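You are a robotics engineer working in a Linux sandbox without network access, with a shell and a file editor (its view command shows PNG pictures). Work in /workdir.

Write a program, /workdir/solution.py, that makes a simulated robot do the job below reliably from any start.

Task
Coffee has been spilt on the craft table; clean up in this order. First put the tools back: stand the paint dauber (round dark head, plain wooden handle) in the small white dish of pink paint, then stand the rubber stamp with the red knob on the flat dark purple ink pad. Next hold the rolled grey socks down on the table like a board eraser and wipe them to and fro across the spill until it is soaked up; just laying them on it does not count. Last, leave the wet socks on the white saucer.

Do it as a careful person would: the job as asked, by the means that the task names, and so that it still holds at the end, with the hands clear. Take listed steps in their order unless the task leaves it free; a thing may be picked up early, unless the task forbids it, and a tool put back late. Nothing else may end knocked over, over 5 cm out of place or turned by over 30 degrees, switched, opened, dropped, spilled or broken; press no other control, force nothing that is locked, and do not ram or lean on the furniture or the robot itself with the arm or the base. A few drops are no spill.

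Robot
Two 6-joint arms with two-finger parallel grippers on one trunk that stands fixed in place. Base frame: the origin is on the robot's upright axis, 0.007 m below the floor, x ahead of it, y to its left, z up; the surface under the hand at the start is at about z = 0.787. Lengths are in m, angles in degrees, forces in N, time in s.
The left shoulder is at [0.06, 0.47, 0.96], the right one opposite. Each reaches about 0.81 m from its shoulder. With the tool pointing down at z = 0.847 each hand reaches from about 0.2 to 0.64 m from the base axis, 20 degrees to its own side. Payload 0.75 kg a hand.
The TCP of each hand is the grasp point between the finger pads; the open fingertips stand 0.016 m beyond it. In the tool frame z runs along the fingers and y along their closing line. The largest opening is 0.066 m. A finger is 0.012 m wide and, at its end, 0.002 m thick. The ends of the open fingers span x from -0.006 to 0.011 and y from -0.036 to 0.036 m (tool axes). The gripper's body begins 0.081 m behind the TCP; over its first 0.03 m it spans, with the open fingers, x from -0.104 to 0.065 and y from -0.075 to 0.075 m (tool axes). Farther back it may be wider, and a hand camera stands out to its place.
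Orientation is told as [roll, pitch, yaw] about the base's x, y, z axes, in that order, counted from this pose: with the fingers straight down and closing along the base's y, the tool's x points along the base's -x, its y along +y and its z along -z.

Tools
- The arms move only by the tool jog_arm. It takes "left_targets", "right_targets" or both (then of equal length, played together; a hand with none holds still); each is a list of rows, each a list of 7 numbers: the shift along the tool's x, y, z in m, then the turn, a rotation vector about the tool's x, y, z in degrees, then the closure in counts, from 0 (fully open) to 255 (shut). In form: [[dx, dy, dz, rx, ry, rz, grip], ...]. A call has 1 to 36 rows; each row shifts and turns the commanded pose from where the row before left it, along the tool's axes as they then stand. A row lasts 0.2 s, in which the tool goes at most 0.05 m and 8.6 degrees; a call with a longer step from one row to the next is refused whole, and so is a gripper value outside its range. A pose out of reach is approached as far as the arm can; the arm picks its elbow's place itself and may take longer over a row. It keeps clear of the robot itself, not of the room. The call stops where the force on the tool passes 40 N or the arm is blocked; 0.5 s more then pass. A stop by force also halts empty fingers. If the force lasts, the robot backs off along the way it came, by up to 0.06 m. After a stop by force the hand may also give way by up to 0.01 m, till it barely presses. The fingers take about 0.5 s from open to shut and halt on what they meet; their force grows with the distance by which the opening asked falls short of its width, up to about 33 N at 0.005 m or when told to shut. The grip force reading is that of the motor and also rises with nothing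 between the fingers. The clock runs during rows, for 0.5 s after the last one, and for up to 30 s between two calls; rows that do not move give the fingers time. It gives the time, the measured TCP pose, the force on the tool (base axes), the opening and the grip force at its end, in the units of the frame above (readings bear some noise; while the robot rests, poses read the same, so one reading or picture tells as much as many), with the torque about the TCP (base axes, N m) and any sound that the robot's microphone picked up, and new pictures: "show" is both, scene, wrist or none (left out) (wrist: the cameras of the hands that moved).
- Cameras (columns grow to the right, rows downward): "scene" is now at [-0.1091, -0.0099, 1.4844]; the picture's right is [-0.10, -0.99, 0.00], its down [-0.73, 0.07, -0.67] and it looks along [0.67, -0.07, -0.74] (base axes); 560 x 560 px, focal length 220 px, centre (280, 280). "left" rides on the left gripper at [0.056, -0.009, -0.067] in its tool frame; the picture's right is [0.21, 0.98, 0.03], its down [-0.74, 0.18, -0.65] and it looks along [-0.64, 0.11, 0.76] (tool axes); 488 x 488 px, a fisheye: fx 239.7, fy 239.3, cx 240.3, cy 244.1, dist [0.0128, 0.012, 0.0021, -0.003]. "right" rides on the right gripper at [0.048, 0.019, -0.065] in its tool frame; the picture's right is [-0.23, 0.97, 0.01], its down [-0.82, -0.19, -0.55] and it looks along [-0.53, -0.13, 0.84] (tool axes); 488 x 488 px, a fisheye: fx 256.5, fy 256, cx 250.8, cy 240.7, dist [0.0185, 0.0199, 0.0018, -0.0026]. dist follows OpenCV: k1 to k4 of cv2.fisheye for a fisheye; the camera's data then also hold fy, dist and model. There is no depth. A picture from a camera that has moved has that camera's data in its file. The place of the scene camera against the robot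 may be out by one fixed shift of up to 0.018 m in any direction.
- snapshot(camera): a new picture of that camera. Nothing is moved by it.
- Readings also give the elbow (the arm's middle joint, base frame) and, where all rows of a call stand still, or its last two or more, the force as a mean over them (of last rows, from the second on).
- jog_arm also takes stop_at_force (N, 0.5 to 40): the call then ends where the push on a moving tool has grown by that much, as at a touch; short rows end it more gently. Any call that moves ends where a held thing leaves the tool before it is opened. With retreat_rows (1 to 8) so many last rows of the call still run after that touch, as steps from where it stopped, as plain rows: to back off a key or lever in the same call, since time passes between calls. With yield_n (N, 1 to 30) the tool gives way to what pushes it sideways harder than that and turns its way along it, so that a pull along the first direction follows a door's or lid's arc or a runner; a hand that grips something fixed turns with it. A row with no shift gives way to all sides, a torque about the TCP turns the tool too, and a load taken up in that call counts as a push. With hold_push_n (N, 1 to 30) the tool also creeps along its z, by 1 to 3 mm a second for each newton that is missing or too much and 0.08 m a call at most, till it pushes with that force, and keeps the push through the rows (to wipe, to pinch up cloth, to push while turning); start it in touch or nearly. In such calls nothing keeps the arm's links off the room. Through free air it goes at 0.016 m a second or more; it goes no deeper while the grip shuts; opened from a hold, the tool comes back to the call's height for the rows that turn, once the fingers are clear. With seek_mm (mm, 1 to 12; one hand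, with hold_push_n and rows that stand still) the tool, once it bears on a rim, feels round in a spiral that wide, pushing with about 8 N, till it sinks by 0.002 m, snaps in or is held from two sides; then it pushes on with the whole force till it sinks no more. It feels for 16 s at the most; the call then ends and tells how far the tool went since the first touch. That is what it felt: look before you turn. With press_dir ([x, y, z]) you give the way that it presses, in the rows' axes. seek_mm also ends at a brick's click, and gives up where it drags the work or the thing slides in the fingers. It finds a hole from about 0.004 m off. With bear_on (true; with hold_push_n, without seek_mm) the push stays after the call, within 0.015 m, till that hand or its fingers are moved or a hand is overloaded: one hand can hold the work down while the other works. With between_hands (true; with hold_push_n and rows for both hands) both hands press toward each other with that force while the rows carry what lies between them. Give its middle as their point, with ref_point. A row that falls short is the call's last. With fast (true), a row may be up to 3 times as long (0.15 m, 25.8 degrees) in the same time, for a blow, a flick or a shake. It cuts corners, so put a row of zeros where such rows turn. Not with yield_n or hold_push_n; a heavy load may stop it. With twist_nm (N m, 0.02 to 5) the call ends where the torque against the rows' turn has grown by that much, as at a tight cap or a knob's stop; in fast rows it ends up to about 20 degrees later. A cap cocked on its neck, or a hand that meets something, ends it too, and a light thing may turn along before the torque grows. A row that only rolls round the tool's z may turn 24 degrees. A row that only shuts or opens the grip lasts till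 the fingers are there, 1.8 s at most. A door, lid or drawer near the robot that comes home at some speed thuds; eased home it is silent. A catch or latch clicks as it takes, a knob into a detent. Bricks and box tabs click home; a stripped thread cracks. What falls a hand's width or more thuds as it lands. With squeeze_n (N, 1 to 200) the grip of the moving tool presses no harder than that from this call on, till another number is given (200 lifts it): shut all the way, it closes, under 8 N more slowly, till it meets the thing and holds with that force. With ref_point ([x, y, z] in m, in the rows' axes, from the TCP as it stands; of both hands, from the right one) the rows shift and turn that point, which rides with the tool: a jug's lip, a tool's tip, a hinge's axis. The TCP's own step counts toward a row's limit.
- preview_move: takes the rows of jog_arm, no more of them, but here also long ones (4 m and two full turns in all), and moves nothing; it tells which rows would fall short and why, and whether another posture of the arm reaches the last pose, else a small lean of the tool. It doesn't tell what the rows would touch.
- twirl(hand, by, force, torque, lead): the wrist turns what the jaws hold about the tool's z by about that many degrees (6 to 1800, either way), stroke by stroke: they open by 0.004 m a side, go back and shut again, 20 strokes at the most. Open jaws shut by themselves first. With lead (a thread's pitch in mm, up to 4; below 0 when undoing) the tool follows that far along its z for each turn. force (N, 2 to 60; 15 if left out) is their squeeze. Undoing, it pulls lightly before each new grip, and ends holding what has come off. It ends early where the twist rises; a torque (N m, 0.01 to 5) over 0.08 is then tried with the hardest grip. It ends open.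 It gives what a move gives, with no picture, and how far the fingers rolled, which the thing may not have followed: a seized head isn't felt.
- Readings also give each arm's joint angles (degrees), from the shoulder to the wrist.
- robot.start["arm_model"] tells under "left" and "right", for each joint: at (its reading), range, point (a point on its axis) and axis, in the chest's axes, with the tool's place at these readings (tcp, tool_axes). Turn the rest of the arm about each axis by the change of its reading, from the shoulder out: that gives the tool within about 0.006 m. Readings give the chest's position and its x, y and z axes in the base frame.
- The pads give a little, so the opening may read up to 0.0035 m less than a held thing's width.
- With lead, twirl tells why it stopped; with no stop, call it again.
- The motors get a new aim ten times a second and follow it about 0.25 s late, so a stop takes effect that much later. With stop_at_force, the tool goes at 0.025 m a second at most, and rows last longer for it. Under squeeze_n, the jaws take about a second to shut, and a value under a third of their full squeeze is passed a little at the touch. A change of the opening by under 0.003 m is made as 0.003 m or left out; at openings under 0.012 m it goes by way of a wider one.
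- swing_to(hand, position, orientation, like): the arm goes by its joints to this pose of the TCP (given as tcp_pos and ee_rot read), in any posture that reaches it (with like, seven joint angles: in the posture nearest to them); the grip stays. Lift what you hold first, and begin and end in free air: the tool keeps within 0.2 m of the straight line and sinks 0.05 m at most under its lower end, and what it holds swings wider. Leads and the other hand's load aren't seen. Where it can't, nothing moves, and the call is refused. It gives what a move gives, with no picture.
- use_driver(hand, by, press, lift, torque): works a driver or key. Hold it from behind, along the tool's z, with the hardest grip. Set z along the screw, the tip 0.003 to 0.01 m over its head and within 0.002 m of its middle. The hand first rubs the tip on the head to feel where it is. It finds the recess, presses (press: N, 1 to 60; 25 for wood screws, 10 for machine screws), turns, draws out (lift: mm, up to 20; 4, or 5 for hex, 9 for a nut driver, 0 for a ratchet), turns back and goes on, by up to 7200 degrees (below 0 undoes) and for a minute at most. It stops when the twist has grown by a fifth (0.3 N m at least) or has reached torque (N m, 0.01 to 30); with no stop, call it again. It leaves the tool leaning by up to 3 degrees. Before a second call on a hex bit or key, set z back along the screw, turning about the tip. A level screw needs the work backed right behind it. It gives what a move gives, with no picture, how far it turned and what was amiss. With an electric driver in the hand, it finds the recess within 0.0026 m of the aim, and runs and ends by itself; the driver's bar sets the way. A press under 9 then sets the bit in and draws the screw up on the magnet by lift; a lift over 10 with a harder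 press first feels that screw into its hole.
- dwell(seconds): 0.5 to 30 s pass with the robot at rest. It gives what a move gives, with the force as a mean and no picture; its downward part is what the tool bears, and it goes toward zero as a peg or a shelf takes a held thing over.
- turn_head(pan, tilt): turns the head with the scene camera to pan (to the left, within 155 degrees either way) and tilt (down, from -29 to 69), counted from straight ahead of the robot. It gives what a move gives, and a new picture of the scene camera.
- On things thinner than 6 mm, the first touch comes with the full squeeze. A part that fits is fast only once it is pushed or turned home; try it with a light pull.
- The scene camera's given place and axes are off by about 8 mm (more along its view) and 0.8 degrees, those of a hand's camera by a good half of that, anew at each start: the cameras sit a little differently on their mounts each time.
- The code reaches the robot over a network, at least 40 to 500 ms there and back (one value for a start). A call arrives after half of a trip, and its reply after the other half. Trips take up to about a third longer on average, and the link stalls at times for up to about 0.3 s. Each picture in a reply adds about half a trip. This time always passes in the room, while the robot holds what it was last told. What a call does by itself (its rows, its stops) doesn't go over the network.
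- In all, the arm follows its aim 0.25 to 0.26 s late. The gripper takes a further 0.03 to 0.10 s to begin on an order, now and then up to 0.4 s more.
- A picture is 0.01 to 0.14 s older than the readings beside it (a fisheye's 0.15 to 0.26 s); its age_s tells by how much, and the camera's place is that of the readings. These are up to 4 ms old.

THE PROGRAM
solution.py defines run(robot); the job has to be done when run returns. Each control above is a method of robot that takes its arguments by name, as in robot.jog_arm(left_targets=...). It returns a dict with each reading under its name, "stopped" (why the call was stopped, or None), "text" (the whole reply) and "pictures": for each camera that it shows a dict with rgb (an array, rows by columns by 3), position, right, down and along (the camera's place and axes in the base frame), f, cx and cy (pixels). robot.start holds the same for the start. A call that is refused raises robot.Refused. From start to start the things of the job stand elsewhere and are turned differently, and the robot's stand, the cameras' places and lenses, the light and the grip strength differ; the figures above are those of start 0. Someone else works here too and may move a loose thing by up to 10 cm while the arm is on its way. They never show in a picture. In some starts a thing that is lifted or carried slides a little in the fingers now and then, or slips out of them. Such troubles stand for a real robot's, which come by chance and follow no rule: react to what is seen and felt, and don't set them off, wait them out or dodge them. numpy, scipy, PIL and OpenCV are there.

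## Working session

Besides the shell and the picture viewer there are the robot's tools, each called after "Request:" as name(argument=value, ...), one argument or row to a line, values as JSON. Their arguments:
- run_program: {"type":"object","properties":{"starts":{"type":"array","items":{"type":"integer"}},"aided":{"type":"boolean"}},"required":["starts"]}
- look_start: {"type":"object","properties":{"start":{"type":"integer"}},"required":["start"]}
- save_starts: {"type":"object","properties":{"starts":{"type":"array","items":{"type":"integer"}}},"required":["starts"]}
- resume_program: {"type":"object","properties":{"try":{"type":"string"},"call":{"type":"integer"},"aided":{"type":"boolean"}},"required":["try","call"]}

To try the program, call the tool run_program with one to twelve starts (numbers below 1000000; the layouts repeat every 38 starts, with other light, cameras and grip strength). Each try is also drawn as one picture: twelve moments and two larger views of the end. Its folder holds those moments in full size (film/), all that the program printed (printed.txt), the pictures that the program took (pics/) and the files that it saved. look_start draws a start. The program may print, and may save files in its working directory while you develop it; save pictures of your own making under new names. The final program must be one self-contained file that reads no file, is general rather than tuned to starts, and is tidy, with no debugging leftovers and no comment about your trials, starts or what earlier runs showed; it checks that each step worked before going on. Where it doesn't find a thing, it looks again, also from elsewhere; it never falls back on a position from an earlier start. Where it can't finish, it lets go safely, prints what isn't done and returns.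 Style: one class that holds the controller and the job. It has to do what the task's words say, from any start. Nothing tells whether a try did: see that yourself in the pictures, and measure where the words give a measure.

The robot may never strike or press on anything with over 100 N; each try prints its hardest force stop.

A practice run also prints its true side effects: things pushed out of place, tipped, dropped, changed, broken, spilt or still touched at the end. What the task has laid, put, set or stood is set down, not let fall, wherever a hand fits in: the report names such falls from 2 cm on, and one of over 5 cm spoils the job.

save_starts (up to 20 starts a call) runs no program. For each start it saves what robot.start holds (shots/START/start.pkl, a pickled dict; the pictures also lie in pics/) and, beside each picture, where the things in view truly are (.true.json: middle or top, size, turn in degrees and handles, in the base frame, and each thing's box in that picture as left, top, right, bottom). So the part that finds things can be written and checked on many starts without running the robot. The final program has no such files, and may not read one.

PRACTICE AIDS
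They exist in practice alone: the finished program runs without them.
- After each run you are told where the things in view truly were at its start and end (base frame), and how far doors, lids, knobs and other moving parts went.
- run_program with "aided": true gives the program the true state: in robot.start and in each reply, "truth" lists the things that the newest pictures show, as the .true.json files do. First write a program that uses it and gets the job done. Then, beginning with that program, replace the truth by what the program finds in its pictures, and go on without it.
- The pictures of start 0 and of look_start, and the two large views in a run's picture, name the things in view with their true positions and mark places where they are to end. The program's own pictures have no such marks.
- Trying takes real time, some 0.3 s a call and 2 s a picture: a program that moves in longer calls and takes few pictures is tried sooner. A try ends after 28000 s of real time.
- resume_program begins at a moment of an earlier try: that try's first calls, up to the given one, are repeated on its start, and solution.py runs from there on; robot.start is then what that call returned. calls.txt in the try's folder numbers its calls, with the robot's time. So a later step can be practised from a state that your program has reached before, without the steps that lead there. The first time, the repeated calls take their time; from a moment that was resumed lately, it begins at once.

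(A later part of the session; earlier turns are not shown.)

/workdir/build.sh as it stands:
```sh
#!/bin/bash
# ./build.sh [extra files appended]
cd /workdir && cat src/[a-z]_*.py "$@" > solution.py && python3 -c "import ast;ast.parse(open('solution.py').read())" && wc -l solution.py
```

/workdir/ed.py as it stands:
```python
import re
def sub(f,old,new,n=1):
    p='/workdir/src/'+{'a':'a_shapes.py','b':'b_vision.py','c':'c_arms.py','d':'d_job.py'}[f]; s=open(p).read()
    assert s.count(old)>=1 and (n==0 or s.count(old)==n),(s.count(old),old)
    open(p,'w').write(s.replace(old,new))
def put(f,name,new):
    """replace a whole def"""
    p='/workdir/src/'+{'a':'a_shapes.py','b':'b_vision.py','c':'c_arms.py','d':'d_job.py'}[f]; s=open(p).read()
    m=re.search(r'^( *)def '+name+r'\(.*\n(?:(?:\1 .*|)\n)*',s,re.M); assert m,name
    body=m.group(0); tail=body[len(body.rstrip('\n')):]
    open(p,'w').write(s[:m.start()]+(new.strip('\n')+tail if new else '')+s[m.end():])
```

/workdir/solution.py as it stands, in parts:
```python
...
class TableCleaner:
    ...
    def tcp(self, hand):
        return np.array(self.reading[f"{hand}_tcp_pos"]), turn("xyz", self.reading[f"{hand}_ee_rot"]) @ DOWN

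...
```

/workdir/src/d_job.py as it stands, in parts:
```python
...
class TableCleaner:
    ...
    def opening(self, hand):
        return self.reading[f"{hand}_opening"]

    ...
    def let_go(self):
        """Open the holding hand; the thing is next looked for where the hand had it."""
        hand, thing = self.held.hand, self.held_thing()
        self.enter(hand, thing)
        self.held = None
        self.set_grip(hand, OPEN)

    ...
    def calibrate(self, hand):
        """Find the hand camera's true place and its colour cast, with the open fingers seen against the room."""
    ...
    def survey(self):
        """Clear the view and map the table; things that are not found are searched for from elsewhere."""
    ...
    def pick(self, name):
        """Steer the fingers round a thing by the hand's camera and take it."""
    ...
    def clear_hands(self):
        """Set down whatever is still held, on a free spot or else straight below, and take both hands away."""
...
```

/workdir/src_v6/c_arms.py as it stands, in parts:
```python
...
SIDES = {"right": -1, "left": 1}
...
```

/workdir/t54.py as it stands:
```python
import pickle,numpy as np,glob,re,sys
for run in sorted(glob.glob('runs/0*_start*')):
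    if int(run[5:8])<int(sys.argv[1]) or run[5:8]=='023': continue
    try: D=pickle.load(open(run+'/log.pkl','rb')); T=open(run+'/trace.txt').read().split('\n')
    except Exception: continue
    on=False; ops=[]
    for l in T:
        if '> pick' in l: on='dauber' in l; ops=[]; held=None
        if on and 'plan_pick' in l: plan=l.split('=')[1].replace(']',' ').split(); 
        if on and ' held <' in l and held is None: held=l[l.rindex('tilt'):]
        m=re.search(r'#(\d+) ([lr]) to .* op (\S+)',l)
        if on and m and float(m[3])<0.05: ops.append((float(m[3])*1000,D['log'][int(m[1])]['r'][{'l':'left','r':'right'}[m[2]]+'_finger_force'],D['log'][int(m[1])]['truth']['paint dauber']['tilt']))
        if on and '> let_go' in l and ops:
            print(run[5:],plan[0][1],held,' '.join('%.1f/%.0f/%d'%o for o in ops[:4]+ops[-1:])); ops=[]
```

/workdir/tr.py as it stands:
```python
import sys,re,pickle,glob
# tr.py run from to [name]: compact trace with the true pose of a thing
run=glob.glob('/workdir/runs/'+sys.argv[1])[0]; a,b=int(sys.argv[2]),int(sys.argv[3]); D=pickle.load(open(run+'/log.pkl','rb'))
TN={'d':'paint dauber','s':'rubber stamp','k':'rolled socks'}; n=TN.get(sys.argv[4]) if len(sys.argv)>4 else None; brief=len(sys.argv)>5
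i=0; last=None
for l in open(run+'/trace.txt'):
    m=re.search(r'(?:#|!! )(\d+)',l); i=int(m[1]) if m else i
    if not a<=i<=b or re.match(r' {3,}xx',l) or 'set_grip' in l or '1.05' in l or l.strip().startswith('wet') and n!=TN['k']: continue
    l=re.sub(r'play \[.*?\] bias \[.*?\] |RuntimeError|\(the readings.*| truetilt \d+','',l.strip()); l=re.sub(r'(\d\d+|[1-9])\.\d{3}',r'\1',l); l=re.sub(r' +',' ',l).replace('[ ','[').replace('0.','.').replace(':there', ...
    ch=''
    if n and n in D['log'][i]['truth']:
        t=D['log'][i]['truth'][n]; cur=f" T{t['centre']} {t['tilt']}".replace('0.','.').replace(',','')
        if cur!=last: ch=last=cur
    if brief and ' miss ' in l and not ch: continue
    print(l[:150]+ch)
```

```bash
cd /workdir && sed -i "s/if on and 'plan_pick' in l/if on and 'plan_pick =' in l/" t54.py && python t54.py 22 | sed 's/_start/ /; s/0\.0/./g' | cut -c1-120; sed -n '/def errand_options/,/def righting_options/p;/def home_grips/,/def free_spots/p;/def relay_grips/,/def errand_options/p' src/d_job.py; python - <<'EOF'
import glob,re
for run in sorted(glob.glob('runs/00[3-9]_start*')+glob.glob('runs/01[0-4]_start*'))[::9]:
    s=open(run+'/solution.py').read(); print(run[5:],re.findall(r'PINCH.* = np.array\((.*?)\)',s),'handle_pinch' in s, re.findall(r'grip_height=(\S+)',s)[:1])
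EOF
```

```text
022 152 r tilt 46 [ .46 -.01  .34] 10.5/15/1 10.1/14/7 10.1/13/2 10.1/14/2 10.1/13/0
022 153 l tilt 43 [.42 .01 .37] 11.4/10/1 11.4/10/0 11.4/10/5 11.4/10/4 11.4/10/1
022 155 r tilt 26 [ .35 -.02  .49] 11.2/10/0 11.2/10/0 11.2/9/2 11.2/9/2 10.5/14/0
022 157 r tilt 31 [.38 .04 .44] 11.8/10/1 11.8/10/1 11.8/10/2 11.8/10/2 11.8/10/0
022 158 r tilt 40 [ .41 -0.     .4 ] 12.0/9/1 12.0/8/1 12.0/9/5 11.8/13/6 11.8/13/1
022 59 r tilt 38 [.39 .01 .39] 11.9/12/1 11.9/12/0 11.7/12/1 11.7/11/3 11.2/10/1
022 59 l tilt 32 [ .37 -0.     .44] 11.7/12/1 11.7/12/2 11.7/12/4 11.7/12/3 11.7/12/2
022 61 r tilt 22 [ .19 -.02  .46] 14.7/9/2 14.7/9/2 14.7/9/3 14.7/9/2 14.7/9/2
022 63 r tilt 41 [ .41 -.02  .39] 11.6/10/1 11.6/11/5 11.6/10/7 11.6/11/6 11.6/10/3
025 35 l tilt 47 [.45 .04 .3 ] 10.3/17/2 10.3/16/1 10.3/16/4 10.3/16/3 10.1/31/2
025 36 r tilt 25 [ .34 -.01  .47] 10.8/9/2 9.7/16/3 7.7/9/7 7.7/9/5 6.6/6/8
025 36 r tilt 29 [ .24 -.01  .5 ] 15.0/10/2 15.0/9/1 14.7/10/1 14.7/10/1 14.3/31/0
026 122 r tilt 31 [.36 .01 .46] 11.6/9/1 11.6/10/1 11.6/9/2 11.6/9/3 10.9/33/3
026 26 r tilt 20 [ .18 -.01  .5 ] 14.7/9/0 14.7/9/1 14.7/9/3 14.7/9/3 14.0/27/1
026 30 r tilt 45 [ .47 -.03  .36] 11.0/10/1 11.0/10/1 11.0/10/1 11.0/10/1 10.6/29/1
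026 32 r tilt 9 [ .1  -.01  .51] 14.9/10/1 14.9/9/1 14.9/9/1 14.9/9/3 13.9/28/0
026 35 l tilt 49 [.48 .05 .3 ] 9.9/16/1 9.9/16/5 9.9/16/3 9.9/17/3 9.5/32/2
026 37 r tilt 31 [ .36 -.02  .47] 11.4/9/1 11.4/9/1 11.4/10/1 11.4/10/2 10.8/32/0
    def home_grips(self, hand, name, tilts, room):
        home = SHAPES[name].home
        costs, poses = self.grips(hand, name, self.place_of(home).foot + SHAPES[home].seat * UP, tilts, room)
        if name == "socks" and self.may_wipe(other_hand(hand)):
            costs = costs + 20 * (self.wet_beyond(hand, tilts).any(1) | (not self.may_wipe(hand) and not self.is_soaked_up()))
        return costs[0], poses[0]

    def free_spots(self, name, wanted):
    def relay_grips(self, hand, name, tilts, room):
        """For each tilt, the best free spot at which the other hand can take the thing over: cost and pose."""
        spots, penalties = self.free_spots(name, (np.abs(CELLS[..., 1]) < 0.22) & (CELLS[..., 0] < 0.6))
        usable = penalties < penalties.min() + 12
        spots, along = spots[usable], None if SHAPES[name].is_round else 90
        taker, few_tilts = other_hand(hand), np.arange(5, SHAPES[name].most_tilt + 1, 10)
        home = SHAPES[name].home
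        onward = self.grips(taker, name, spots, few_tilts, room, along)[0]
        onward = onward + self.grips(taker, name, self.place_of(home).foot + SHAPES[home].seat * UP, few_tilts, room)[0]
        costs, poses = self.grips(hand, name, spots, tilts, room, along)
        costs = costs + (RELAY_COST + penalties[usable] + onward.min(1))[:, None]
        if name == "socks" and self.may_wipe(hand):
            costs = costs + 5 * (self.wet_beyond(hand, tilts) & self.wet_beyond(taker, 20)).any(1)
        return costs.min(0), poses[costs.argmin(0), np.arange(len(tilts))]

    def errand_options(self, hand, thing):
    def errand_options(self, hand, thing):
        """Grips on a standing thing, each with what the whole errand then costs."""
        form = SHAPES[thing.name]
        room, tilts = self.room(thing.name, form.home), np.arange(0, form.most_tilt + 1, 5)
        costs, poses = self.grips(hand, thing.name, thing.foot, tilts, room, None if form.is_round else bearing(thing.axes[:, 0]))
        fair = costs[0] < min(costs.min() + 8, NEVER)
        if fair.any():
            onward = [plan(hand, thing.name, tilts[fair], room)[0] for plan in (self.home_grips, self.relay_grips)]
            yield from zip(costs[0, fair] + np.min(onward, 0), poses[0, fair])

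    def righting_options(self, hand, thing):
003_start2 [] False []
005_start7 ['[0.0015, 0.0, -0.006]'] False ['0.064,']
008_start16 ['[0.0015, 0.0, -0.006]'] False ['0.06,']
011_start47 ['[0.0015, 0.0, -0.006]'] False ['0.06,']
012_start56 ['[0.0015, 0.0, -0.006]'] False ['0.06,']
013_start85 ['[0.0015, 0.0, -0.006]'] False ['0.06,']
```

```bash
cd /workdir && cat > exp5.py <<'EOF'


def EXPERIMENT(job, say, truth):
    for hand in SIDES:
        job.calibrate(hand)
    mounts = {h: job.arms[h].mount.copy() for h in SIDES}
    for err in (0.008, -0.008, 0.011, -0.006):
        try:
            job.survey()
            for h in SIDES:
                job.arms[h].mount = mounts[h] + (0, err, 0)
            job.pick("socks")
            print(err, 'picked', job.opening(job.held.hand))
            job.let_go()
        except RuntimeError as e:
            print(err, e)
    job.clear_hands()
EOF
./build.sh debug_tail.py exp5.py
```

```text
1581 solution.py
```

Request:
run_program(
  starts=[35,27],
  aided=true,
)

```text
start 35: the program ran to its end; ended at 121 s after 41 calls; force stops 0; side effects: none; picture: runs/027_start35/film.png
truly, at the start (base frame, m): paint dauber middle [0.469, -0.11, 0.829], turned 109.0 degrees; dish of pink paint middle [0.556, 0.012, 0.799], turned -172.0 degrees; rubber stamp middle [0.509, -0.229, 0.823], turned -50.0 degrees; ink pad middle [0.472, 0.131, 0.795], turned 89.0 degrees; rolled socks middle [0.402, -0.207, 0.812], turned 17.0 degrees; saucer middle [0.32, 0.116, 0.797], turned -84.0 degrees; label maker z key middle [0.545, -0.375, 0.825], slid to -0.0 (shut 0.0, open 0.003); label maker a key middle [0.563, -0.362, 0.825], slid to -0.0 (shut 0.0, open 0.003); label maker x key middle [0.549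, -0.393, 0.825], slid to -0.0 (shut 0.0, open 0.003); label maker clear button middle [0.529, -0.413, 0.825], slid to -0.0 (shut 0.0, open 0.003); label maker s key middle [0.567, -0.38, 0.825], slid to -0.0 (shut 0.0, open 0.003); label maker w key middle [0.586, -0.366, 0.825], slid to -0.0 (shut 0.0, open 0.003); label maker c key middle [0.553, -0.411, 0.825], slid to -0.0 (shut 0.0, open 0.003); label maker d key middle [0.571, -0.397, 0.825], slid to -0.0 (shut 0.0, open 0.003); ticket in a laminating pouch middle [0.558, 0.182, 0.787], turned -180.0 degrees; label maker v key middle [0.557, -0.428, 0.825], slid to -0.0 (shut 0.0, open 0.003)
truly, at the end (base frame, m): paint dauber middle [0.469, -0.11, 0.829], turned 109.0 degrees; dish of pink paint middle [0.556, 0.012, 0.799], turned -172.0 degrees; rubber stamp middle [0.509, -0.229, 0.823], turned -50.0 degrees; ink pad middle [0.472, 0.131, 0.795], turned 89.0 degrees; rolled socks middle [0.397, -0.176, 0.812], turned -7.0 degrees; saucer middle [0.32, 0.116, 0.797], turned -84.0 degrees; plywood door sign middle [0.373, 0.612, 0.793], turned -90.0 degrees; label maker clear button middle [0.529, -0.413, 0.825], slid to -0.0 (shut 0.0, open 0.003); label maker print button middle [0.546, -0.491, 0.825], slid to -0.0 (shut 0.0, open 0.003); label maker v key middle [0.557, -0.428, 0.825], slid to -0.0 (shut 0.0, open 0.003); label maker c key middle [0.553, -0.411, 0.825], slid to -0.0 (shut 0.0, open 0.003); label maker b key middle [0.561, -0.446, 0.825], slid to -0.0 (shut 0.0, open 0.003); label maker x key middle [0.549, -0.393, 0.825], slid to -0.0 (shut 0.0, open 0.003); label maker n key middle [0.565, -0.463, 0.825], slid to -0.0 (shut 0.0, open 0.003); label maker z key middle [0.545, -0.375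, 0.825], slid to -0.0 (shut 0.0, open 0.003); label maker m key middle [0.569, -0.481, 0.825], slid to -0.0 (shut 0.0, open 0.003)
truly, parts that move: label maker z key slides from 0 (shut) to 3 (open) mm: -0 at the start, -0 to -0 on the way, -0 at the end; label maker a key slides from 0 (shut) to 3 (open) mm: -0 at the start, -0 to -0 on the way, -0 at the end; label maker x key slides from 0 (shut) to 3 (open) mm: -0 at the start, -0 to -0 on the way, -0 at the end; label maker clear button slides from 0 (shut) to 3 (open) mm: -0 at the start, -0 to -0 on the way, -0 at the end; label maker s key slides from 0 (shut) to 3 (open) mm: -0 at the start, -0 to -0 on the way, -0 at the end; label maker w key slides from 0 (shut) to 3 (open) mm: -0 at the start, -0 to -0 on the way, -0 at the end; label maker c key slides from 0 (shut) to 3 (open) mm: -0 at the start, -0 to -0 on the way, -0 at the end; label maker d key slides from 0 (shut) to 3 (open) mm: -0 at the start, -0 to -0 on the way, -0 at the end
0.008 picked 0.0382
-0.008 picked 0.0383
0.011 picked 0.0382
-0.006 picked 0.0383

start 27: the program ran to its end; ended at 87 s after 35 calls; force stops 1, the hardest at 41 N; side effects: none; picture: runs/027_start27/film.png
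truly, at the start (base frame, m): paint dauber middle [0.614, 0.028, 0.829], turned -81.0 degrees; dish of pink paint middle [0.584, 0.149, 0.799], turned 58.0 degrees; rubber stamp middle [0.509, -0.098, 0.823], turned 66.0 degrees; ink pad middle [0.551, 0.322, 0.794], turned -109.0 degrees; rolled socks middle [0.379, -0.33, 0.812], turned 103.0 degrees; saucer middle [0.417, 0.323, 0.797], turned -84.0 degrees; label maker print button middle [0.574, -0.23, 0.826], slid to -0.0 (shut 0.0, open 0.003); label maker clear button middle [0.616, -0.161, 0.826], slid to -0.0 (shut 0.0, open 0.003); label maker m key middle [0.597, -0.238, 0.826], slid to -0.0 (shut 0.0, open 0.003); label maker n key middle [0.607, -0.223, 0.826], slid to -0.0 (shut 0.0, open 0.003); label maker b key middle [0.616, -0.207, 0.826], slid to -0.0 (shut 0.0, open 0.003); label maker v key middle [0.626, -0.192, 0.826], slid to -0.0 (shut 0.0, open 0.003); label maker l key middle [0.601, -0.272, 0.826], slid to -0.0 (shut 0.0, open 0.003); label maker c key middle [0.635, -0.177, 0.826], slid to -0.0 (shut 0.0, open 0.003); label maker k key middle [0.61, -0.257, 0.826], slid to -0.0 (shut 0.0, open 0.003); label maker j key middle [0.62, -0.241, 0.826], slid to -0.0 (shut 0.0, open 0.003)
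truly, at the end (base frame, m): paint dauber middle [0.614, 0.028, 0.829], turned -81.0 degrees; dish of pink paint middle [0.584, 0.149, 0.799], turned 58.0 degrees; rubber stamp middle [0.509, -0.098, 0.823], turned 66.0 degrees; ink pad middle [0.551, 0.322, 0.794], turned -109.0 degrees; rolled socks middle [0.394, -0.32, 0.812], turned 96.0 degrees; saucer middle [0.417, 0.323, 0.797], turned -84.0 degrees; gift card middle [0.366, -0.625, 0.787], turned -99.0 degrees; yarn ball middle [0.548, -0.525, 0.822], turned 19.0 degrees; knitting mill yarn guide middle [0.669, -0.653, 0.969], slid to 0.0 (shut 0.0, open 0.014); rubber stamp middle [0.515, -0.723, 0.823], turned -97.0 degrees; label maker l key middle [0.601, -0.272, 0.826], slid to -0.0 (shut 0.0, open 0.003); label maker p key middle [0.614, -0.291, 0.826], slid to -0.0 (shut 0.0, open 0.003); badge blank with its print middle [0.637, 0.507, 0.789], turned 177.0 degrees; label maker print button middle [0.574, -0.23, 0.826], slid to -0.0 (shut 0.0, open 0.003); gift card middle [0.347, -0.784, 0.787], turned -94.0 degrees; label maker k key middle [0.61, -0.257, 0.826], slid to -0.0 (shut 0.0, open 0.003)
truly, parts that move: label maker print button slides from 0 (shut) to 3 (open) mm: -0 at the start, -0 to -0 on the way, -0 at the end; label maker clear button slides from 0 (shut) to 3 (open) mm: -0 at the start, -0 to -0 on the way, -0 at the end; label maker m key slides from 0 (shut) to 3 (open) mm: -0 at the start, -0 to -0 on the way, -0 at the end; label maker n key slides from 0 (shut) to 3 (open) mm: -0 at the start, -0 to -0 on the way, -0 at the end; label maker b key slides from 0 (shut) to 3 (open) mm: -0 at the start, -0 to -0 on the way, -0 at the end; label maker v key slides from 0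 (shut) to 3 (open) mm: -0 at the start, -0 to -0 on the way, -0 at the end; label maker l key slides from 0 (shut) to 3 (open) mm: -0 at the start, -0 to -0 on the way, -0 at the end; label maker c key slides from 0 (shut) to 3 (open) mm: -0 at the start, -0 to -0 on the way, -0 at the end
0.008 picked 0.0384
-0.008 picked 0.0384
0.011 stopped in row 6 (right hand): the force on the tool passed its limit at 41 N (the readings are from after the stop); the commanded pose is now the measured one
-0.006 picked 0.0385
```

```bash
cd /workdir && python t50.py 27; python tr.py 027_start27 8 30 k | grep -v "scene\|survey\|wet\|sight" | cut -c1-130
```

```text
027_start27 r size [0.056, 0.08, 0.05] zmiss 0.6 tqx 0.09 moved y 6.3 
027_start27 r size [0.056, 0.08, 0.05] zmiss -3.0 tqx 0.10 moved y -7.1 
     stall #14 miss [ 6.7  3.5 15.6] tq [-0.93  0.79  0.04] F [  2.52  -2.06 -38.76] roll 1.3
027_start27 r size [0.056, 0.08, 0.05] zmiss 1.6 tqx 0.20 moved y -4.8 
     stall #29 miss [ 2.8  3.3 15.6] tq [-0.62  0.72 -0.18] F [  2.14  -0.78 -28.07] roll 0.8
027_start35 r size [0.056, 0.08, 0.05] zmiss -0.2 tqx -0.40 moved y 4.4 
027_start35 r size [0.056, 0.08, 0.05] zmiss -0.1 tqx -0.41 moved y -3.1 
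     stall #14 miss [ 7.7  0.7 16.4] tq [-1.45 -0.04  0.22] F [ -7.87  -3.54 -25.85] roll -1.1
027_start35 r size [0.056, 0.08, 0.05] zmiss -2.7 tqx -0.38 moved y 1.1 
     stall #25 miss [15.1  0.2 18.4] tq [ 0.   -0.   -0.25] F [ -2.13   4.24 -20.99] roll -3.1
027_start35 r size [0.056, 0.08, 0.05] zmiss -1.6 tqx -0.38 moved y -3.1 
     stall #35 miss [ 4.9  2.1 15.5] tq [-1.37  0.04  0.16] F [  1.34  11.69 -27.83] roll 0.0
-0.8923682980526557 4.575093796627733 7
#8 t25.9 > let_go T[.377 -.324 .812] 0
#11 t3.7 > pick socks
#11 plan_pick = (right [.379 -.317 .821 11 15. ])
#12 r to [.363 -.32 .901 11 15. ] miss [-2.1 -.8 -.3] F9 op .066
#13 r to [.376 -.335 .862 11 15. ] miss [.2 .8 -.5] F7 op .066
#14 r to [.381 -.33 .82 11 15. ] miss [6.7 3.5 15.6] F39 op .0659 T[.387 -.319 .804] 0
#15 r to [.383 -.319 .846 11 15. ] miss [2.4 -.3 2.1] F9 op .066 T[.385 -.316 .812] 3
#16 r to [.381 -.316 .858 11 15. ] miss [-.5 .6 .2] F11 op .066 T[.385 -.316 .812] 0
#17 r to [.389 -.317 .82 11 15. ] miss [-2.9 -.7 -3. ] F7 op .066 T[.385 -.317 .812] 0
#18 t47.7 > let_go T[.386 -.323 .812] 0
#21 t52.5 > pick socks
#21 plan_pick = (right [.394 -.332 .822 8 15. ])
#22 r to [.378 -.335 .902 8 15. ] miss [-2.4 2. -.4] F9 op .066
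#23 r to [.381 -.315 .861 8 15. ] miss [.8 .1 1.1] F8 op .066
!! 24 jog_arm stopped in row 6 (right hand): the force on the tool passed its limit at 41 N  T[.393 -.319 .81] 0
xx pick ('stopped in row 6 (right hand): the force on the tool passed its limit at 41 N 
#26 t64.7 > pick socks
#26 plan_pick = (right [.395 -.31 .82 8 . ])
#27 r to [.395 -.31 .9 8 . ] miss [-5.5 -3.2 .7] F7 op .066
#28 r to [.399 -.331 .86 8 . ] miss [.3 1.4 3.9] F6 op .066
#29 r to [.397 -.328 .819 8 . ] miss [2.8 3.3 15.6] F28 op .066 T[.395 -.316 .805] 1
#30 r to [.397 -.318 .847 8 . ] miss [1. .2 2.2] F11 op .066 T[.395 -.315 .812] 0
```

```bash
cd /workdir && python - <<'EOF'
from ed import sub
sub('d','''        return -np.sign(self.reading[f"{hand}_wrist_torque"] @ self.tcp(hand)[1][:, 0])''',
'''        return 1 if self.reading[f"{hand}_wrist_torque"] @ self.tcp(hand)[1][:, 0] < 0 else -1''')
EOF
./build.sh && cp solution.py solution_028.py && diff solution_024.py solution.py | grep '^>' | cut -c3-
```

```text
1499 solution.py
WIPE_ROUNDS = ((0.005, 0.016, 0.018), (0.002, 0.003, 0.012), (0.005, 0, 0.005), (0.05, -0.004, 0.003))
    def stopped_by_friction(self, hand):
        """Near full stretch the joints' friction alone reads as a large force along the arm, which can stop a move."""
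        wrist, force = wrist_of(hand, self.pose(hand)), np.array(self.reading[f"{hand}_ft_force"])
        along, across = abs(force @ unit(wrist)), length(np.cross(force, unit(wrist)))
        return bool(self.reading["stopped"]) and length(wrist) > 0.56 and along > 20 and across < 8

    def landed_finger(self, hand):
        """The side (1 or -1 along the tool's y) of an open finger that holds the hand up on something, or else 0."""
        arm, push = self.arms[hand], self.reading[f"{hand}_ft_force"][2]
        if arm.grip != OPEN or self.pose(hand)[2] - arm.goal[2] < 0.008 or push < 12:
            return 0
        return 1 if self.reading[f"{hand}_wrist_torque"] @ self.tcp(hand)[1][:, 0] < 0 else -1

    def travel(self, hand, poses, show, restarts=5):
        try:
            pictures = self.follow(hand, self.pose(hand), poses, show)
        except RuntimeError:
            if not (restarts and self.stopped_by_friction(hand)):
                raise
            reached = length(poses[:, :3] - self.tcp(hand)[0]).argmin()
            return self.travel(hand, poses[min(reached + 1, len(poses) - 1):], show, restarts - 1)
        if not self.landed_finger(hand):
            missing = arm_angles(hand, poses[-1]) - arm_angles(hand, self.pose(hand))
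            self.arms[hand].bias = np.clip(self.arms[hand].bias + 0.7 * missing, -SAG - 1.2, -SAG + 1.2)
        thing, aside = self.approach(hand, name, drawn_back(pose, 0.08)), 0
            goal[:3] += aside * tool_axes(goal)[:, 1]
        def steer(rise, tolerance):
            """Close in on the goal, look by look; False if a finger lands on something on the way."""
            nonlocal thing
                if self.landed_finger(hand) or length((goal_at(rise) - self.pose(hand))[:3] * (1, 1, 0.7)) < tolerance:
            return not self.landed_finger(hand)

        self.check_reach(hand, goal_at(0))
        self.handled.add(name)
        self.tried_grips.append(pose)
        for sidestep in (0.005, 0.003, 0.002, 0):
            if steer(0.04, 0.005) and steer(0.028 if has_fallen(thing) else 0, 0.004 if name in TOOLS else 0.012):
                break
            if name in TOOLS or not sidestep:
                raise RuntimeError("a finger came down on something")
            aside += sidestep * self.landed_finger(hand)
        """Whether another round is due; those close to other things wait while the other hand has a turn to come."""
        is_last_turn = self.wiping_rounds[other_hand(hand)] or self.is_soaked_up()
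        rounds = WIPE_ROUNDS[self.wiping_rounds[hand]:None if is_last_turn else 2]
```

Request:
run_program(
  starts=[988,989,990,991,992,993,994,995,996,997,998,999],
  aided=false,
)

```text
start 988: the program ran to its end; ended at 321 s after 138 calls; force stops 0; side effects: none; picture: runs/028_start988/film.png
truly, at the start (base frame, m): paint dauber middle [0.634, -0.067, 0.829], turned -115.0 degrees; dish of pink paint middle [0.568, 0.022, 0.799], turned 50.0 degrees; rubber stamp middle [0.571, -0.149, 0.823], turned 28.0 degrees; ink pad middle [0.518, 0.17, 0.795], turned 106.0 degrees; rolled socks middle [0.417, -0.185, 0.812], turned 110.0 degrees; saucer middle [0.358, 0.209, 0.796], turned -167.0 degrees; ticket in a laminating pouch middle [0.599, 0.216, 0.787], turned -178.0 degrees; badge blank with its print middle [0.555, 0.333, 0.789], turned 98.0 degrees; label maker q key middle [0.555, -0.322, 0.826], slid to -0.0 (shut 0.0, open 0.003); label maker a key middle [0.546, -0.343, 0.826], slid to -0.0 (shut 0.0, open 0.003)
truly, at the end (base frame, m): paint dauber middle [0.566, 0.019, 0.835], turned -121.0 degrees; dish of pink paint middle [0.568, 0.022, 0.799], turned 50.0 degrees; rubber stamp middle [0.518, 0.164, 0.839], turned 75.0 degrees; ink pad middle [0.517, 0.171, 0.795], turned 106.0 degrees; rolled socks middle [0.352, 0.212, 0.824], turned -135.0 degrees; saucer middle [0.357, 0.21, 0.796], turned -165.0 degrees; plywood door sign middle [0.4, 0.64, 0.793], turned -88.0 degrees; label maker clear button middle [0.544, -0.405, 0.826], slid to -0.0 (shut 0.0, open 0.003); label maker z key middle [0.538, -0.364, 0.826], slid to -0.0 (shut 0.0, open 0.003); label maker x key middle [0.551, -0.377, 0.826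], slid to -0.0 (shut 0.0, open 0.003); label maker c key middle [0.563, -0.39, 0.826], slid to -0.0 (shut 0.0, open 0.003); label maker v key middle [0.576, -0.403, 0.826], slid to -0.0 (shut 0.0, open 0.003); label maker s key middle [0.559, -0.356, 0.826], slid to -0.0 (shut 0.0, open 0.003); label maker d key middle [0.572, -0.369, 0.826], slid to -0.0 (shut 0.0, open 0.003); label maker b key middle [0.589, -0.415, 0.826], slid to -0.0 (shut 0.0, open 0.003); label maker f key middle [0.584, -0.381, 0.826], slid to -0.0 (shut 0.0, open 0.003)
truly, parts that move: label maker q key slides from 0 (shut) to 3 (open) mm: -0 at the start, -0 to -0 on the way, -0 at the end; label maker a key slides from 0 (shut) to 3 (open) mm: -0 at the start, -0 to -0 on the way, -0 at the end; label maker clear button slides from 0 (shut) to 3 (open) mm: -0 at the start, -0 to -0 on the way, -0 at the end; label maker z key slides from 0 (shut) to 3 (open) mm: -0 at the start, -0 to -0 on the way, -0 at the end; label maker x key slides from 0 (shut) to 3 (open) mm: -0 at the start, -0 to -0 on the way, -0 at the end; label maker c key slides from 0 (shut) to 3 (open) mm: -0 at the start, -0 to -0 on the way, -0 at the end; label maker v key slides from 0 (shut) to 3 (open) mm: -0 at the start, -0 to -0 on the way, -0 at the end; label maker s key slides from 0 (shut) to 3 (open) mm: -0 at the start, -0 to -0 on the way, -0 at the end
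Done.

start 989: the program ran to its end; ended at 256 s after 115 calls; force stops 0; side effects: none; picture: runs/028_start989/film.png
truly, at the start (base frame, m): paint dauber middle [0.57, -0.003, 0.83], turned 55.0 degrees; dish of pink paint middle [0.543, 0.119, 0.8], turned 102.0 degrees; rubber stamp middle [0.517, -0.057, 0.823], turned -175.0 degrees; ink pad middle [0.487, 0.232, 0.795], turned 103.0 degrees; rolled socks middle [0.467, -0.194, 0.812], turned 97.0 degrees; saucer middle [0.345, 0.324, 0.797], turned -173.0 degrees; label maker q key middle [0.583, -0.233, 0.826], slid to -0.0 (shut 0.0, open 0.003); label maker a key middle [0.571, -0.253, 0.826], slid to -0.0 (shut 0.0, open 0.003); label maker z key middle [0.559, -0.272, 0.826], slid to -0.0 (shut 0.0, open 0.003); label maker w key middle [0.594, -0.248, 0.826], slid to -0.0 (shut 0.0, open 0.003); label maker s key middle [0.582, -0.267, 0.826], slid to -0.0 (shut 0.0, open 0.003); label maker x key middle [0.57, -0.287, 0.826], slid to -0.0 (shut 0.0, open 0.003); label maker power switch middle [0.625, -0.211, 0.829], slid to 0.0 (shut 0.0, open 0.014); label maker clear button middle [0.559, -0.313, 0.826], slid to -0.0 (shut 0.0, open 0.003); label maker e key middle [0.604, -0.262, 0.826], slid to -0.0 (shut 0.0, open 0.003); label maker d key middle [0.592, -0.282, 0.826], slid to -0.0 (shut 0.0, open 0.003)
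truly, at the end (base frame, m): paint dauber middle [0.54, 0.124, 0.835], turned 19.0 degrees; dish of pink paint middle [0.543, 0.119, 0.8], turned 102.0 degrees; rubber stamp middle [0.49, 0.238, 0.838], turned -109.0 degrees; ink pad middle [0.487, 0.232, 0.795], turned 103.0 degrees; rolled socks middle [0.34, 0.327, 0.822], turned -115.0 degrees; saucer middle [0.345, 0.324, 0.797], turned -173.0 degrees; badge blank with its print middle [0.522, 0.534, 0.79], turned 168.0 degrees; plywood door sign middle [0.349, 0.71, 0.793], turned -84.0 degrees; badge blank with its print middle [0.564, 0.593, 0.79], turned 177.0 degrees; gift card middle [0.503, -0.661, 0.788], turned -86.0 degrees; label maker print button middle [0.605, -0.378, 0.826], slid to -0.0 (shut 0.0, open 0.003); badge blank with its print middle [0.598, 0.478, 0.79], turned 90.0 degrees; coaster with a transfer middle [0.513, 0.688, 0.789], turned -81.0 degrees; yarn ball middle [0.64, -0.506, 0.822], turned 50.0 degrees; ticket in a laminating pouch middle [0.581, 0.303, 0.788], turned -174.0 degrees; label maker middle [0.673, -0.315, 0.805], turned -55.0 degrees
truly, parts that move: label maker q key slides from 0 (shut) to 3 (open) mm: -0 at the start, -0 to -0 on the way, -0 at the end; label maker a key slides from 0 (shut) to 3 (open) mm: -0 at the start, -0 to -0 on the way, -0 at the end; label maker z key slides from 0 (shut) to 3 (open) mm: -0 at the start, -0 to -0 on the way, -0 at the end; label maker w key slides from 0 (shut) to 3 (open) mm: -0 at the start, -0 to -0 on the way, -0 at the end; label maker s key slides from 0 (shut) to 3 (open) mm: -0 at the start, -0 to -0 on the way, -0 at the end; label maker x key slides from 0 (shut) to 3 (open) mm: -0 at the start, -0 to -0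 on the way, -0 at the end; label maker power switch slides from 0 (shut) to 14 (open) mm: 0 at the start, 0 to 0 on the way, 0 at the end; label maker clear button slides from 0 (shut) to 3 (open) mm: -0 at the start, -0 to -0 on the way, -0 at the end
Done.

start 990: the program ran to its end; ended at 221 s after 95 calls; force stops 0; side effects: none; picture: runs/028_start990/film.png
truly, at the start (base frame, m): paint dauber middle [0.464, -0.143, 0.819], turned 46.0 degrees; dish of pink paint middle [0.51, -0.054, 0.789], turned -39.0 degrees; rubber stamp middle [0.559, -0.197, 0.813], turned 89.0 degrees; ink pad middle [0.44, 0.132, 0.785], turned 75.0 degrees; rolled socks middle [0.305, -0.254, 0.802], turned -2.0 degrees; saucer middle [0.301, 0.13, 0.787], turned 170.0 degrees; label maker clear button middle [0.513, -0.32, 0.816], slid to -0.0 (shut 0.0, open 0.003); label maker z key middle [0.548, -0.298, 0.816], slid to -0.0 (shut 0.0, open 0.003); label maker x key middle [0.541, -0.315, 0.816], slid to -0.0 (shut 0.0, open 0.003); label maker c key middle [0.535, -0.331, 0.816], slid to -0.0 (shut 0.0, open 0.003); label maker v key middle [0.528, -0.348, 0.816], slid to -0.0 (shut 0.0, open 0.003); label maker print button middle [0.484, -0.394, 0.816], slid to -0.0 (shut 0.0, open 0.003); label maker b key middle [0.521, -0.365, 0.816], slid to -0.0 (shut 0.0, open 0.003); label maker a key middle [0.571, -0.297, 0.816], slid to -0.0 (shut 0.0, open 0.003); label maker s key middle [0.564, -0.314, 0.816], slid to -0.0 (shut 0.0, open 0.003); label maker n key middle [0.515, -0.382, 0.816], slid to -0.0 (shut 0.0, open 0.003)
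truly, at the end (base frame, m): paint dauber middle [0.51, -0.043, 0.825], turned 49.0 degrees; dish of pink paint middle [0.513, -0.053, 0.789], turned -36.0 degrees; rubber stamp middle [0.442, 0.136, 0.829], turned 179.0 degrees; ink pad middle [0.44, 0.132, 0.785], turned 75.0 degrees; rolled socks middle [0.308, 0.134, 0.814], turned -22.0 degrees; saucer middle [0.301, 0.132, 0.787], turned 170.0 degrees; label maker print button middle [0.484, -0.394, 0.816], slid to -0.0 (shut 0.0, open 0.003); plywood door sign middle [0.353, 0.59, 0.783], turned -90.0 degrees; label maker l key middle [0.518, -0.431, 0.816], slid to -0.0 (shut 0.0, open 0.003); label maker m key middle [0.508, -0.398, 0.816], slid to -0.0 (shut 0.0, open 0.003); label maker k key middle [0.524, -0.414, 0.816], slid to -0.0 (shut 0.0, open 0.003); label maker p key middle [0.534, -0.447, 0.816], slid to -0.0 (shut 0.0, open 0.003); label maker n key middle [0.515, -0.382, 0.816], slid to -0.0 (shut 0.0, open 0.003); label maker o key middle [0.54, -0.431, 0.816], slid to -0.0 (shut 0.0, open 0.003); label maker j key middle [0.531, -0.398, 0.816], slid to -0.0 (shut 0.0, open 0.003); label maker i key middle [0.547, -0.414, 0.816], slid to -0.0 (shut 0.0, open 0.003)
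truly, parts that move: label maker clear button slides from 0 (shut) to 3 (open) mm: -0 at the start, -0 to -0 on the way, -0 at the end; label maker z key slides from 0 (shut) to 3 (open) mm: -0 at the start, -0 to -0 on the way, -0 at the end; label maker x key slides from 0 (shut) to 3 (open) mm: -0 at the start, -0 to -0 on the way, -0 at the end; label maker c key slides from 0 (shut) to 3 (open) mm: -0 at the start, -0 to -0 on the way, -0 at the end; label maker v key slides from 0 (shut) to 3 (open) mm: -0 at the start, -0 to -0 on the way, -0 at the end; label maker print button slides from 0 (shut) to 3 (open) mm: -0 at the start, -0 to -0 on the way, -0 at the end; label maker b key slides from 0 (shut) to 3 (open) mm: -0 at the start, -0 to -0 on the way, -0 at the end; label maker a key slides from 0 (shut) to 3 (open) mm: -0 at the start, -0 to -0 on the way, -0 at the end
Done.

start 991: the program ran to its end; ended at 229 s after 87 calls; force stops 0; side effects: none; picture: runs/028_start991/film.png
truly, at the start (base frame, m): paint dauber middle [0.455, -0.052, 0.824], turned -149.0 degrees; dish of pink paint middle [0.535, -0.052, 0.793], turned 69.0 degrees; rubber stamp middle [0.488, -0.193, 0.817], turned -71.0 degrees; ink pad middle [0.466, 0.09, 0.789], turned 75.0 degrees; rolled socks middle [0.311, -0.481, 0.806], turned 144.0 degrees; saucer middle [0.323, 0.069, 0.792], turned 77.0 degrees; label maker q key middle [0.474, -0.4, 0.82], slid to -0.0 (shut 0.0, open 0.003); label maker power switch middle [0.518, -0.385, 0.823], slid to 0.0 (shut 0.0, open 0.014); label maker a key middle [0.459, -0.418, 0.82], slid to -0.0 (shut 0.0, open 0.003); label maker w key middle [0.482, -0.417, 0.82], slid to -0.0 (shut 0.0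, open 0.003); label maker z key middle [0.444, -0.435, 0.82], slid to -0.0 (shut 0.0, open 0.003); label maker s key middle [0.467, -0.434, 0.82], slid to -0.0 (shut 0.0, open 0.003); label maker e key middle [0.489, -0.433, 0.82], slid to -0.0 (shut 0.0, open 0.003); label maker x key middle [0.452, -0.451, 0.82], slid to -0.0 (shut 0.0, open 0.003); label maker d key middle [0.475, -0.45, 0.82], slid to -0.0 (shut 0.0, open 0.003); label maker r key middle [0.497, -0.449, 0.82], slid to -0.0 (shut 0.0, open 0.003)
truly, at the end (base frame, m): paint dauber middle [0.536, -0.057, 0.829], turned -152.0 degrees; dish of pink paint middle [0.535, -0.052, 0.793], turned 69.0 degrees; rubber stamp middle [0.473, 0.094, 0.832], turned -3.0 degrees; ink pad middle [0.466, 0.09, 0.789], turned 75.0 degrees; rolled socks middle [0.327, 0.073, 0.816], turned 151.0 degrees; saucer middle [0.325, 0.071, 0.792], turned 79.0 degrees; label maker clear button middle [0.437, -0.475, 0.82], slid to -0.0 (shut 0.0, open 0.003); label maker z key middle [0.444, -0.435, 0.82], slid to -0.0 (shut 0.0, open 0.003); label maker x key middle [0.452, -0.451, 0.82], slid to -0.0 (shut 0.0, open 0.003); label maker c key middle [0.46, -0.467, 0.82], slid to -0.0 (shut 0.0, open 0.003); label maker a key middle [0.459, -0.418, 0.82], slid to -0.0 (shut 0.0, open 0.003); label maker v key middle [0.468, -0.484, 0.82], slid to -0.0 (shut 0.0, open 0.003); label maker s key middle [0.467, -0.434, 0.82], slid to -0.0 (shut 0.0, open 0.003); label maker d key middle [0.475, -0.45, 0.82], slid to -0.0 (shut 0.0, open 0.003); label maker b key middle [0.476, -0.5, 0.82], slid to -0.0 (shut 0.0, open 0.003); label maker f key middle [0.483, -0.466, 0.82], slid to -0.0 (shut 0.0, open 0.003)
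truly, parts that move: label maker q key slides from 0 (shut) to 3 (open) mm: -0 at the start, -0 to -0 on the way, -0 at the end; label maker power switch slides from 0 (shut) to 14 (open) mm: 0 at the start, 0 to 0 on the way, 0 at the end; label maker a key slides from 0 (shut) to 3 (open) mm: -0 at the start, -0 to -0 on the way, -0 at the end; label maker w key slides from 0 (shut) to 3 (open) mm: -0 at the start, -0 to -0 on the way, -0 at the end; label maker z key slides from 0 (shut) to 3 (open) mm: -0 at the start, -0 to -0 on the way, -0 at the end; label maker s key slides from 0 (shut) to 3 (open) mm: -0 at the start, -0 to -0 on the way, -0 at the end; label maker e key slides from 0 (shut) to 3 (open) mm: -0 at the start, -0 to -0 on the way, -0 at the end; label maker x key slides from 0 (shut) to 3 (open) mm: -0 at the start, -0 to -0 on the way, -0 at the end
Done.

start 992: the program ran to its end; ended at 262 s after 129 calls; force stops 0; side effects: none; picture: runs/028_start992/film.png
truly, at the start (base frame, m): paint dauber middle [0.44, -0.21, 0.816], turned 173.0 degrees; dish of pink paint middle [0.494, -0.004, 0.786], turned 6.0 degrees; rubber stamp middle [0.533, -0.166, 0.81], turned -118.0 degrees; ink pad middle [0.417, 0.14, 0.781], turned 98.0 degrees; rolled socks middle [0.301, -0.474, 0.799], turned 62.0 degrees; saucer middle [0.299, 0.053, 0.784], turned -110.0 degrees; ticket in a laminating pouch middle [0.52, 0.166, 0.774], turned 180.0 degrees; label maker print button middle [0.469, -0.385, 0.813], slid to -0.0 (shut 0.0, open 0.003); label maker m key middle [0.487, -0.402, 0.813], slid to -0.0 (shut 0.0, open 0.003); label maker n key middle [0.502, -0.391, 0.813], slid to -0.0 (shut 0.0, open 0.003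); label maker clear button middle [0.533, -0.337, 0.813], slid to -0.0 (shut 0.0, open 0.003); label maker b key middle [0.516, -0.38, 0.813], slid to -0.0 (shut 0.0, open 0.003); label maker l key middle [0.478, -0.434, 0.813], slid to -0.0 (shut 0.0, open 0.003); label maker k key middle [0.493, -0.424, 0.813], slid to -0.0 (shut 0.0, open 0.003); label maker v key middle [0.531, -0.369, 0.813], slid to -0.0 (shut 0.0, open 0.003); label maker j key middle [0.507, -0.413, 0.813], slid to -0.0 (shut 0.0, open 0.003)
truly, at the end (base frame, m): paint dauber middle [0.488, -0.006, 0.822], turned -173.0 degrees; dish of pink paint middle [0.494, -0.004, 0.786], turned 6.0 degrees; rubber stamp middle [0.424, 0.143, 0.825], turned -135.0 degrees; ink pad middle [0.417, 0.14, 0.781], turned 98.0 degrees; rolled socks middle [0.296, 0.048, 0.809], turned 154.0 degrees; saucer middle [0.299, 0.053, 0.784], turned -109.0 degrees; label maker l key middle [0.478, -0.434, 0.813], slid to -0.0 (shut 0.0, open 0.003); label maker p key middle [0.484, -0.457, 0.813], slid to -0.0 (shut 0.0, open 0.003); label maker print button middle [0.469, -0.385, 0.813], slid to -0.0 (shut 0.0, open 0.003); label maker k key middle [0.493, -0.424, 0.813], slid to -0.0 (shut 0.0, open 0.003); label maker o key middle [0.498, -0.446, 0.813], slid to -0.0 (shut 0.0, open 0.003); label maker m key middle [0.487, -0.402, 0.813], slid to -0.0 (shut 0.0, open 0.003); plywood door sign middle [0.337, 0.597, 0.78], turned -90.0 degrees; label maker i key middle [0.513, -0.435, 0.813], slid to -0.0 (shut 0.0, open 0.003); label maker j key middle [0.507, -0.413, 0.813], slid to -0.0 (shut 0.0, open 0.003); label maker n key middle [0.502, -0.391, 0.813], slid to -0.0 (shut 0.0, open 0.003)
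truly, parts that move: label maker print button slides from 0 (shut) to 3 (open) mm: -0 at the start, -0 to -0 on the way, -0 at the end; label maker m key slides from 0 (shut) to 3 (open) mm: -0 at the start, -0 to -0 on the way, -0 at the end; label maker n key slides from 0 (shut) to 3 (open) mm: -0 at the start, -0 to -0 on the way, -0 at the end; label maker clear button slides from 0 (shut) to 3 (open) mm: -0 at the start, -0 to -0 on the way, -0 at the end; label maker b key slides from 0 (shut) to 3 (open) mm: -0 at the start, -0 to -0 on the way, -0 at the end; label maker l key slides from 0 (shut) to 3 (open) mm: -0 at the start, -0 to -0 on the way, -0 at the end; label maker k key slides from 0 (shut) to 3 (open) mm: -0 at the start, -0 to -0 on the way, -0 at the end; label maker v key slides from 0 (shut) to 3 (open) mm: -0 at the start, -0 to -0 on the way, -0 at the end
Done.

start 993: the program ran to its end; ended at 242 s after 110 calls; force stops 0; side effects: none; picture: runs/028_start993/film.png
truly, at the start (base frame, m): paint dauber middle [0.526, -0.336, 0.818], turned 35.0 degrees; dish of pink paint middle [0.527, -0.067, 0.788], turned -83.0 degrees; rubber stamp middle [0.47, -0.225, 0.812], turned -1.0 degrees; ink pad middle [0.449, 0.057, 0.783], turned 72.0 degrees; rolled socks middle [0.297, -0.283, 0.801], turned 13.0 degrees; saucer middle [0.342, 0.168, 0.786], turned -22.0 degrees; label maker z key middle [0.506, -0.48, 0.815], slid to -0.0 (shut 0.0, open 0.003); label maker a key middle [0.522, -0.464, 0.815], slid to -0.0 (shut 0.0, open 0.003); label maker q key middle [0.538, -0.448, 0.815], slid to -0.0 (shut 0.0, open 0.003); label maker s key middle [0.529, -0.48, 0.815], slid to -0.0 (shut 0.0, open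 0.003); label maker w key middle [0.545, -0.464, 0.815], slid to -0.0 (shut 0.0, open 0.003); ticket in a laminating pouch middle [0.567, 0.095, 0.776], turned 177.0 degrees; label maker e key middle [0.551, -0.481, 0.815], slid to -0.0 (shut 0.0, open 0.003); label maker power switch middle [0.584, -0.436, 0.818], slid to 0.0 (shut 0.0, open 0.014); label maker r key middle [0.558, -0.498, 0.815], slid to -0.0 (shut 0.0, open 0.003); badge blank with its print middle [0.58, 0.206, 0.778], turned 157.0 degrees
truly, at the end (base frame, m): paint dauber middle [0.525, -0.062, 0.823], turned 58.0 degrees; dish of pink paint middle [0.527, -0.067, 0.788], turned -83.0 degrees; rubber stamp middle [0.455, 0.066, 0.827], turned 50.0 degrees; ink pad middle [0.449, 0.057, 0.783], turned 72.0 degrees; rolled socks middle [0.339, 0.17, 0.811], turned 45.0 degrees; saucer middle [0.342, 0.168, 0.786], turned -22.0 degrees; plywood door sign middle [0.404, 0.534, 0.782], turned -93.0 degrees; label maker clear button middle [0.496, -0.519, 0.815], slid to -0.0 (shut 0.0, open 0.003); label maker z key middle [0.506, -0.48, 0.815], slid to -0.0 (shut 0.0, open 0.003); label maker x key middle [0.512, -0.496, 0.815], slid to -0.0 (shut 0.0, open 0.003); label maker a key middle [0.522, -0.464, 0.815], slid to -0.0 (shut 0.0, open 0.003); label maker c key middle [0.519, -0.513, 0.815], slid to -0.0 (shut 0.0, open 0.003); label maker s key middle [0.529, -0.48, 0.815], slid to -0.0 (shut 0.0, open 0.003); label maker v key middle [0.526, -0.53, 0.815], slid to -0.0 (shut 0.0, open 0.003); label maker d key middle [0.535, -0.497, 0.815], slid to -0.0 (shut 0.0, open 0.003); label maker q key middle [0.538, -0.448, 0.815], slid to -0.0 (shut 0.0, open 0.003)
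truly, parts that move: label maker z key slides from 0 (shut) to 3 (open) mm: -0 at the start, -0 to -0 on the way, -0 at the end; label maker a key slides from 0 (shut) to 3 (open) mm: -0 at the start, -0 to -0 on the way, -0 at the end; label maker q key slides from 0 (shut) to 3 (open) mm: -0 at the start, -0 to -0 on the way, -0 at the end; label maker s key slides from 0 (shut) to 3 (open) mm: -0 at the start, -0 to -0 on the way, -0 at the end; label maker w key slides from 0 (shut) to 3 (open) mm: -0 at the start, -0 to -0 on the way, -0 at the end; label maker e key slides from 0 (shut) to 3 (open) mm: -0 at the start, -0 to -0 on the way, -0 at the end; label maker power switch slides from 0 (shut) to 14 (open) mm: 0 at the start, 0 to 0 on the way, 0 at the end; label maker r key slides from 0 (shut) to 3 (open) mm: -0 at the start, -0 to -0 on the way, -0 at the end
Done.

start 994: the program ran to its end; ended at 331 s after 126 calls; force stops 0; side effects: none; picture: runs/028_start994/film.png
truly, at the start (base frame, m): paint dauber middle [0.579, -0.082, 0.817], turned -169.0 degrees; dish of pink paint middle [0.549, 0.011, 0.787], turned -99.0 degrees; rubber stamp middle [0.508, -0.185, 0.811], turned 55.0 degrees; ink pad middle [0.462, 0.143, 0.782], turned 96.0 degrees; rolled socks middle [0.398, -0.336, 0.8], turned 126.0 degrees; saucer middle [0.332, 0.226, 0.785], turned -78.0 degrees; ticket in a laminating pouch middle [0.557, 0.199, 0.775], turned -178.0 degrees; label maker q key middle [0.556, -0.346, 0.814], slid to -0.0 (shut 0.0, open 0.003); label maker a key middle [0.544, -0.366, 0.814], slid to -0.0 (shut 0.0, open 0.003); label maker z key middle [0.531, -0.385, 0.814], slid to -0.0 (shut 0.0, open 0.003);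 label maker w key middle [0.566, -0.361, 0.814], slid to -0.0 (shut 0.0, open 0.003); label maker s key middle [0.554, -0.381, 0.814], slid to -0.0 (shut 0.0, open 0.003); label maker power switch middle [0.599, -0.326, 0.817], slid to 0.0 (shut 0.0, open 0.014); label maker e key middle [0.576, -0.376, 0.814], slid to -0.0 (shut 0.0, open 0.003); label maker clear button middle [0.529, -0.425, 0.814], slid to -0.0 (shut 0.0, open 0.003); label maker r key middle [0.586, -0.391, 0.814], slid to -0.0 (shut 0.0, open 0.003)
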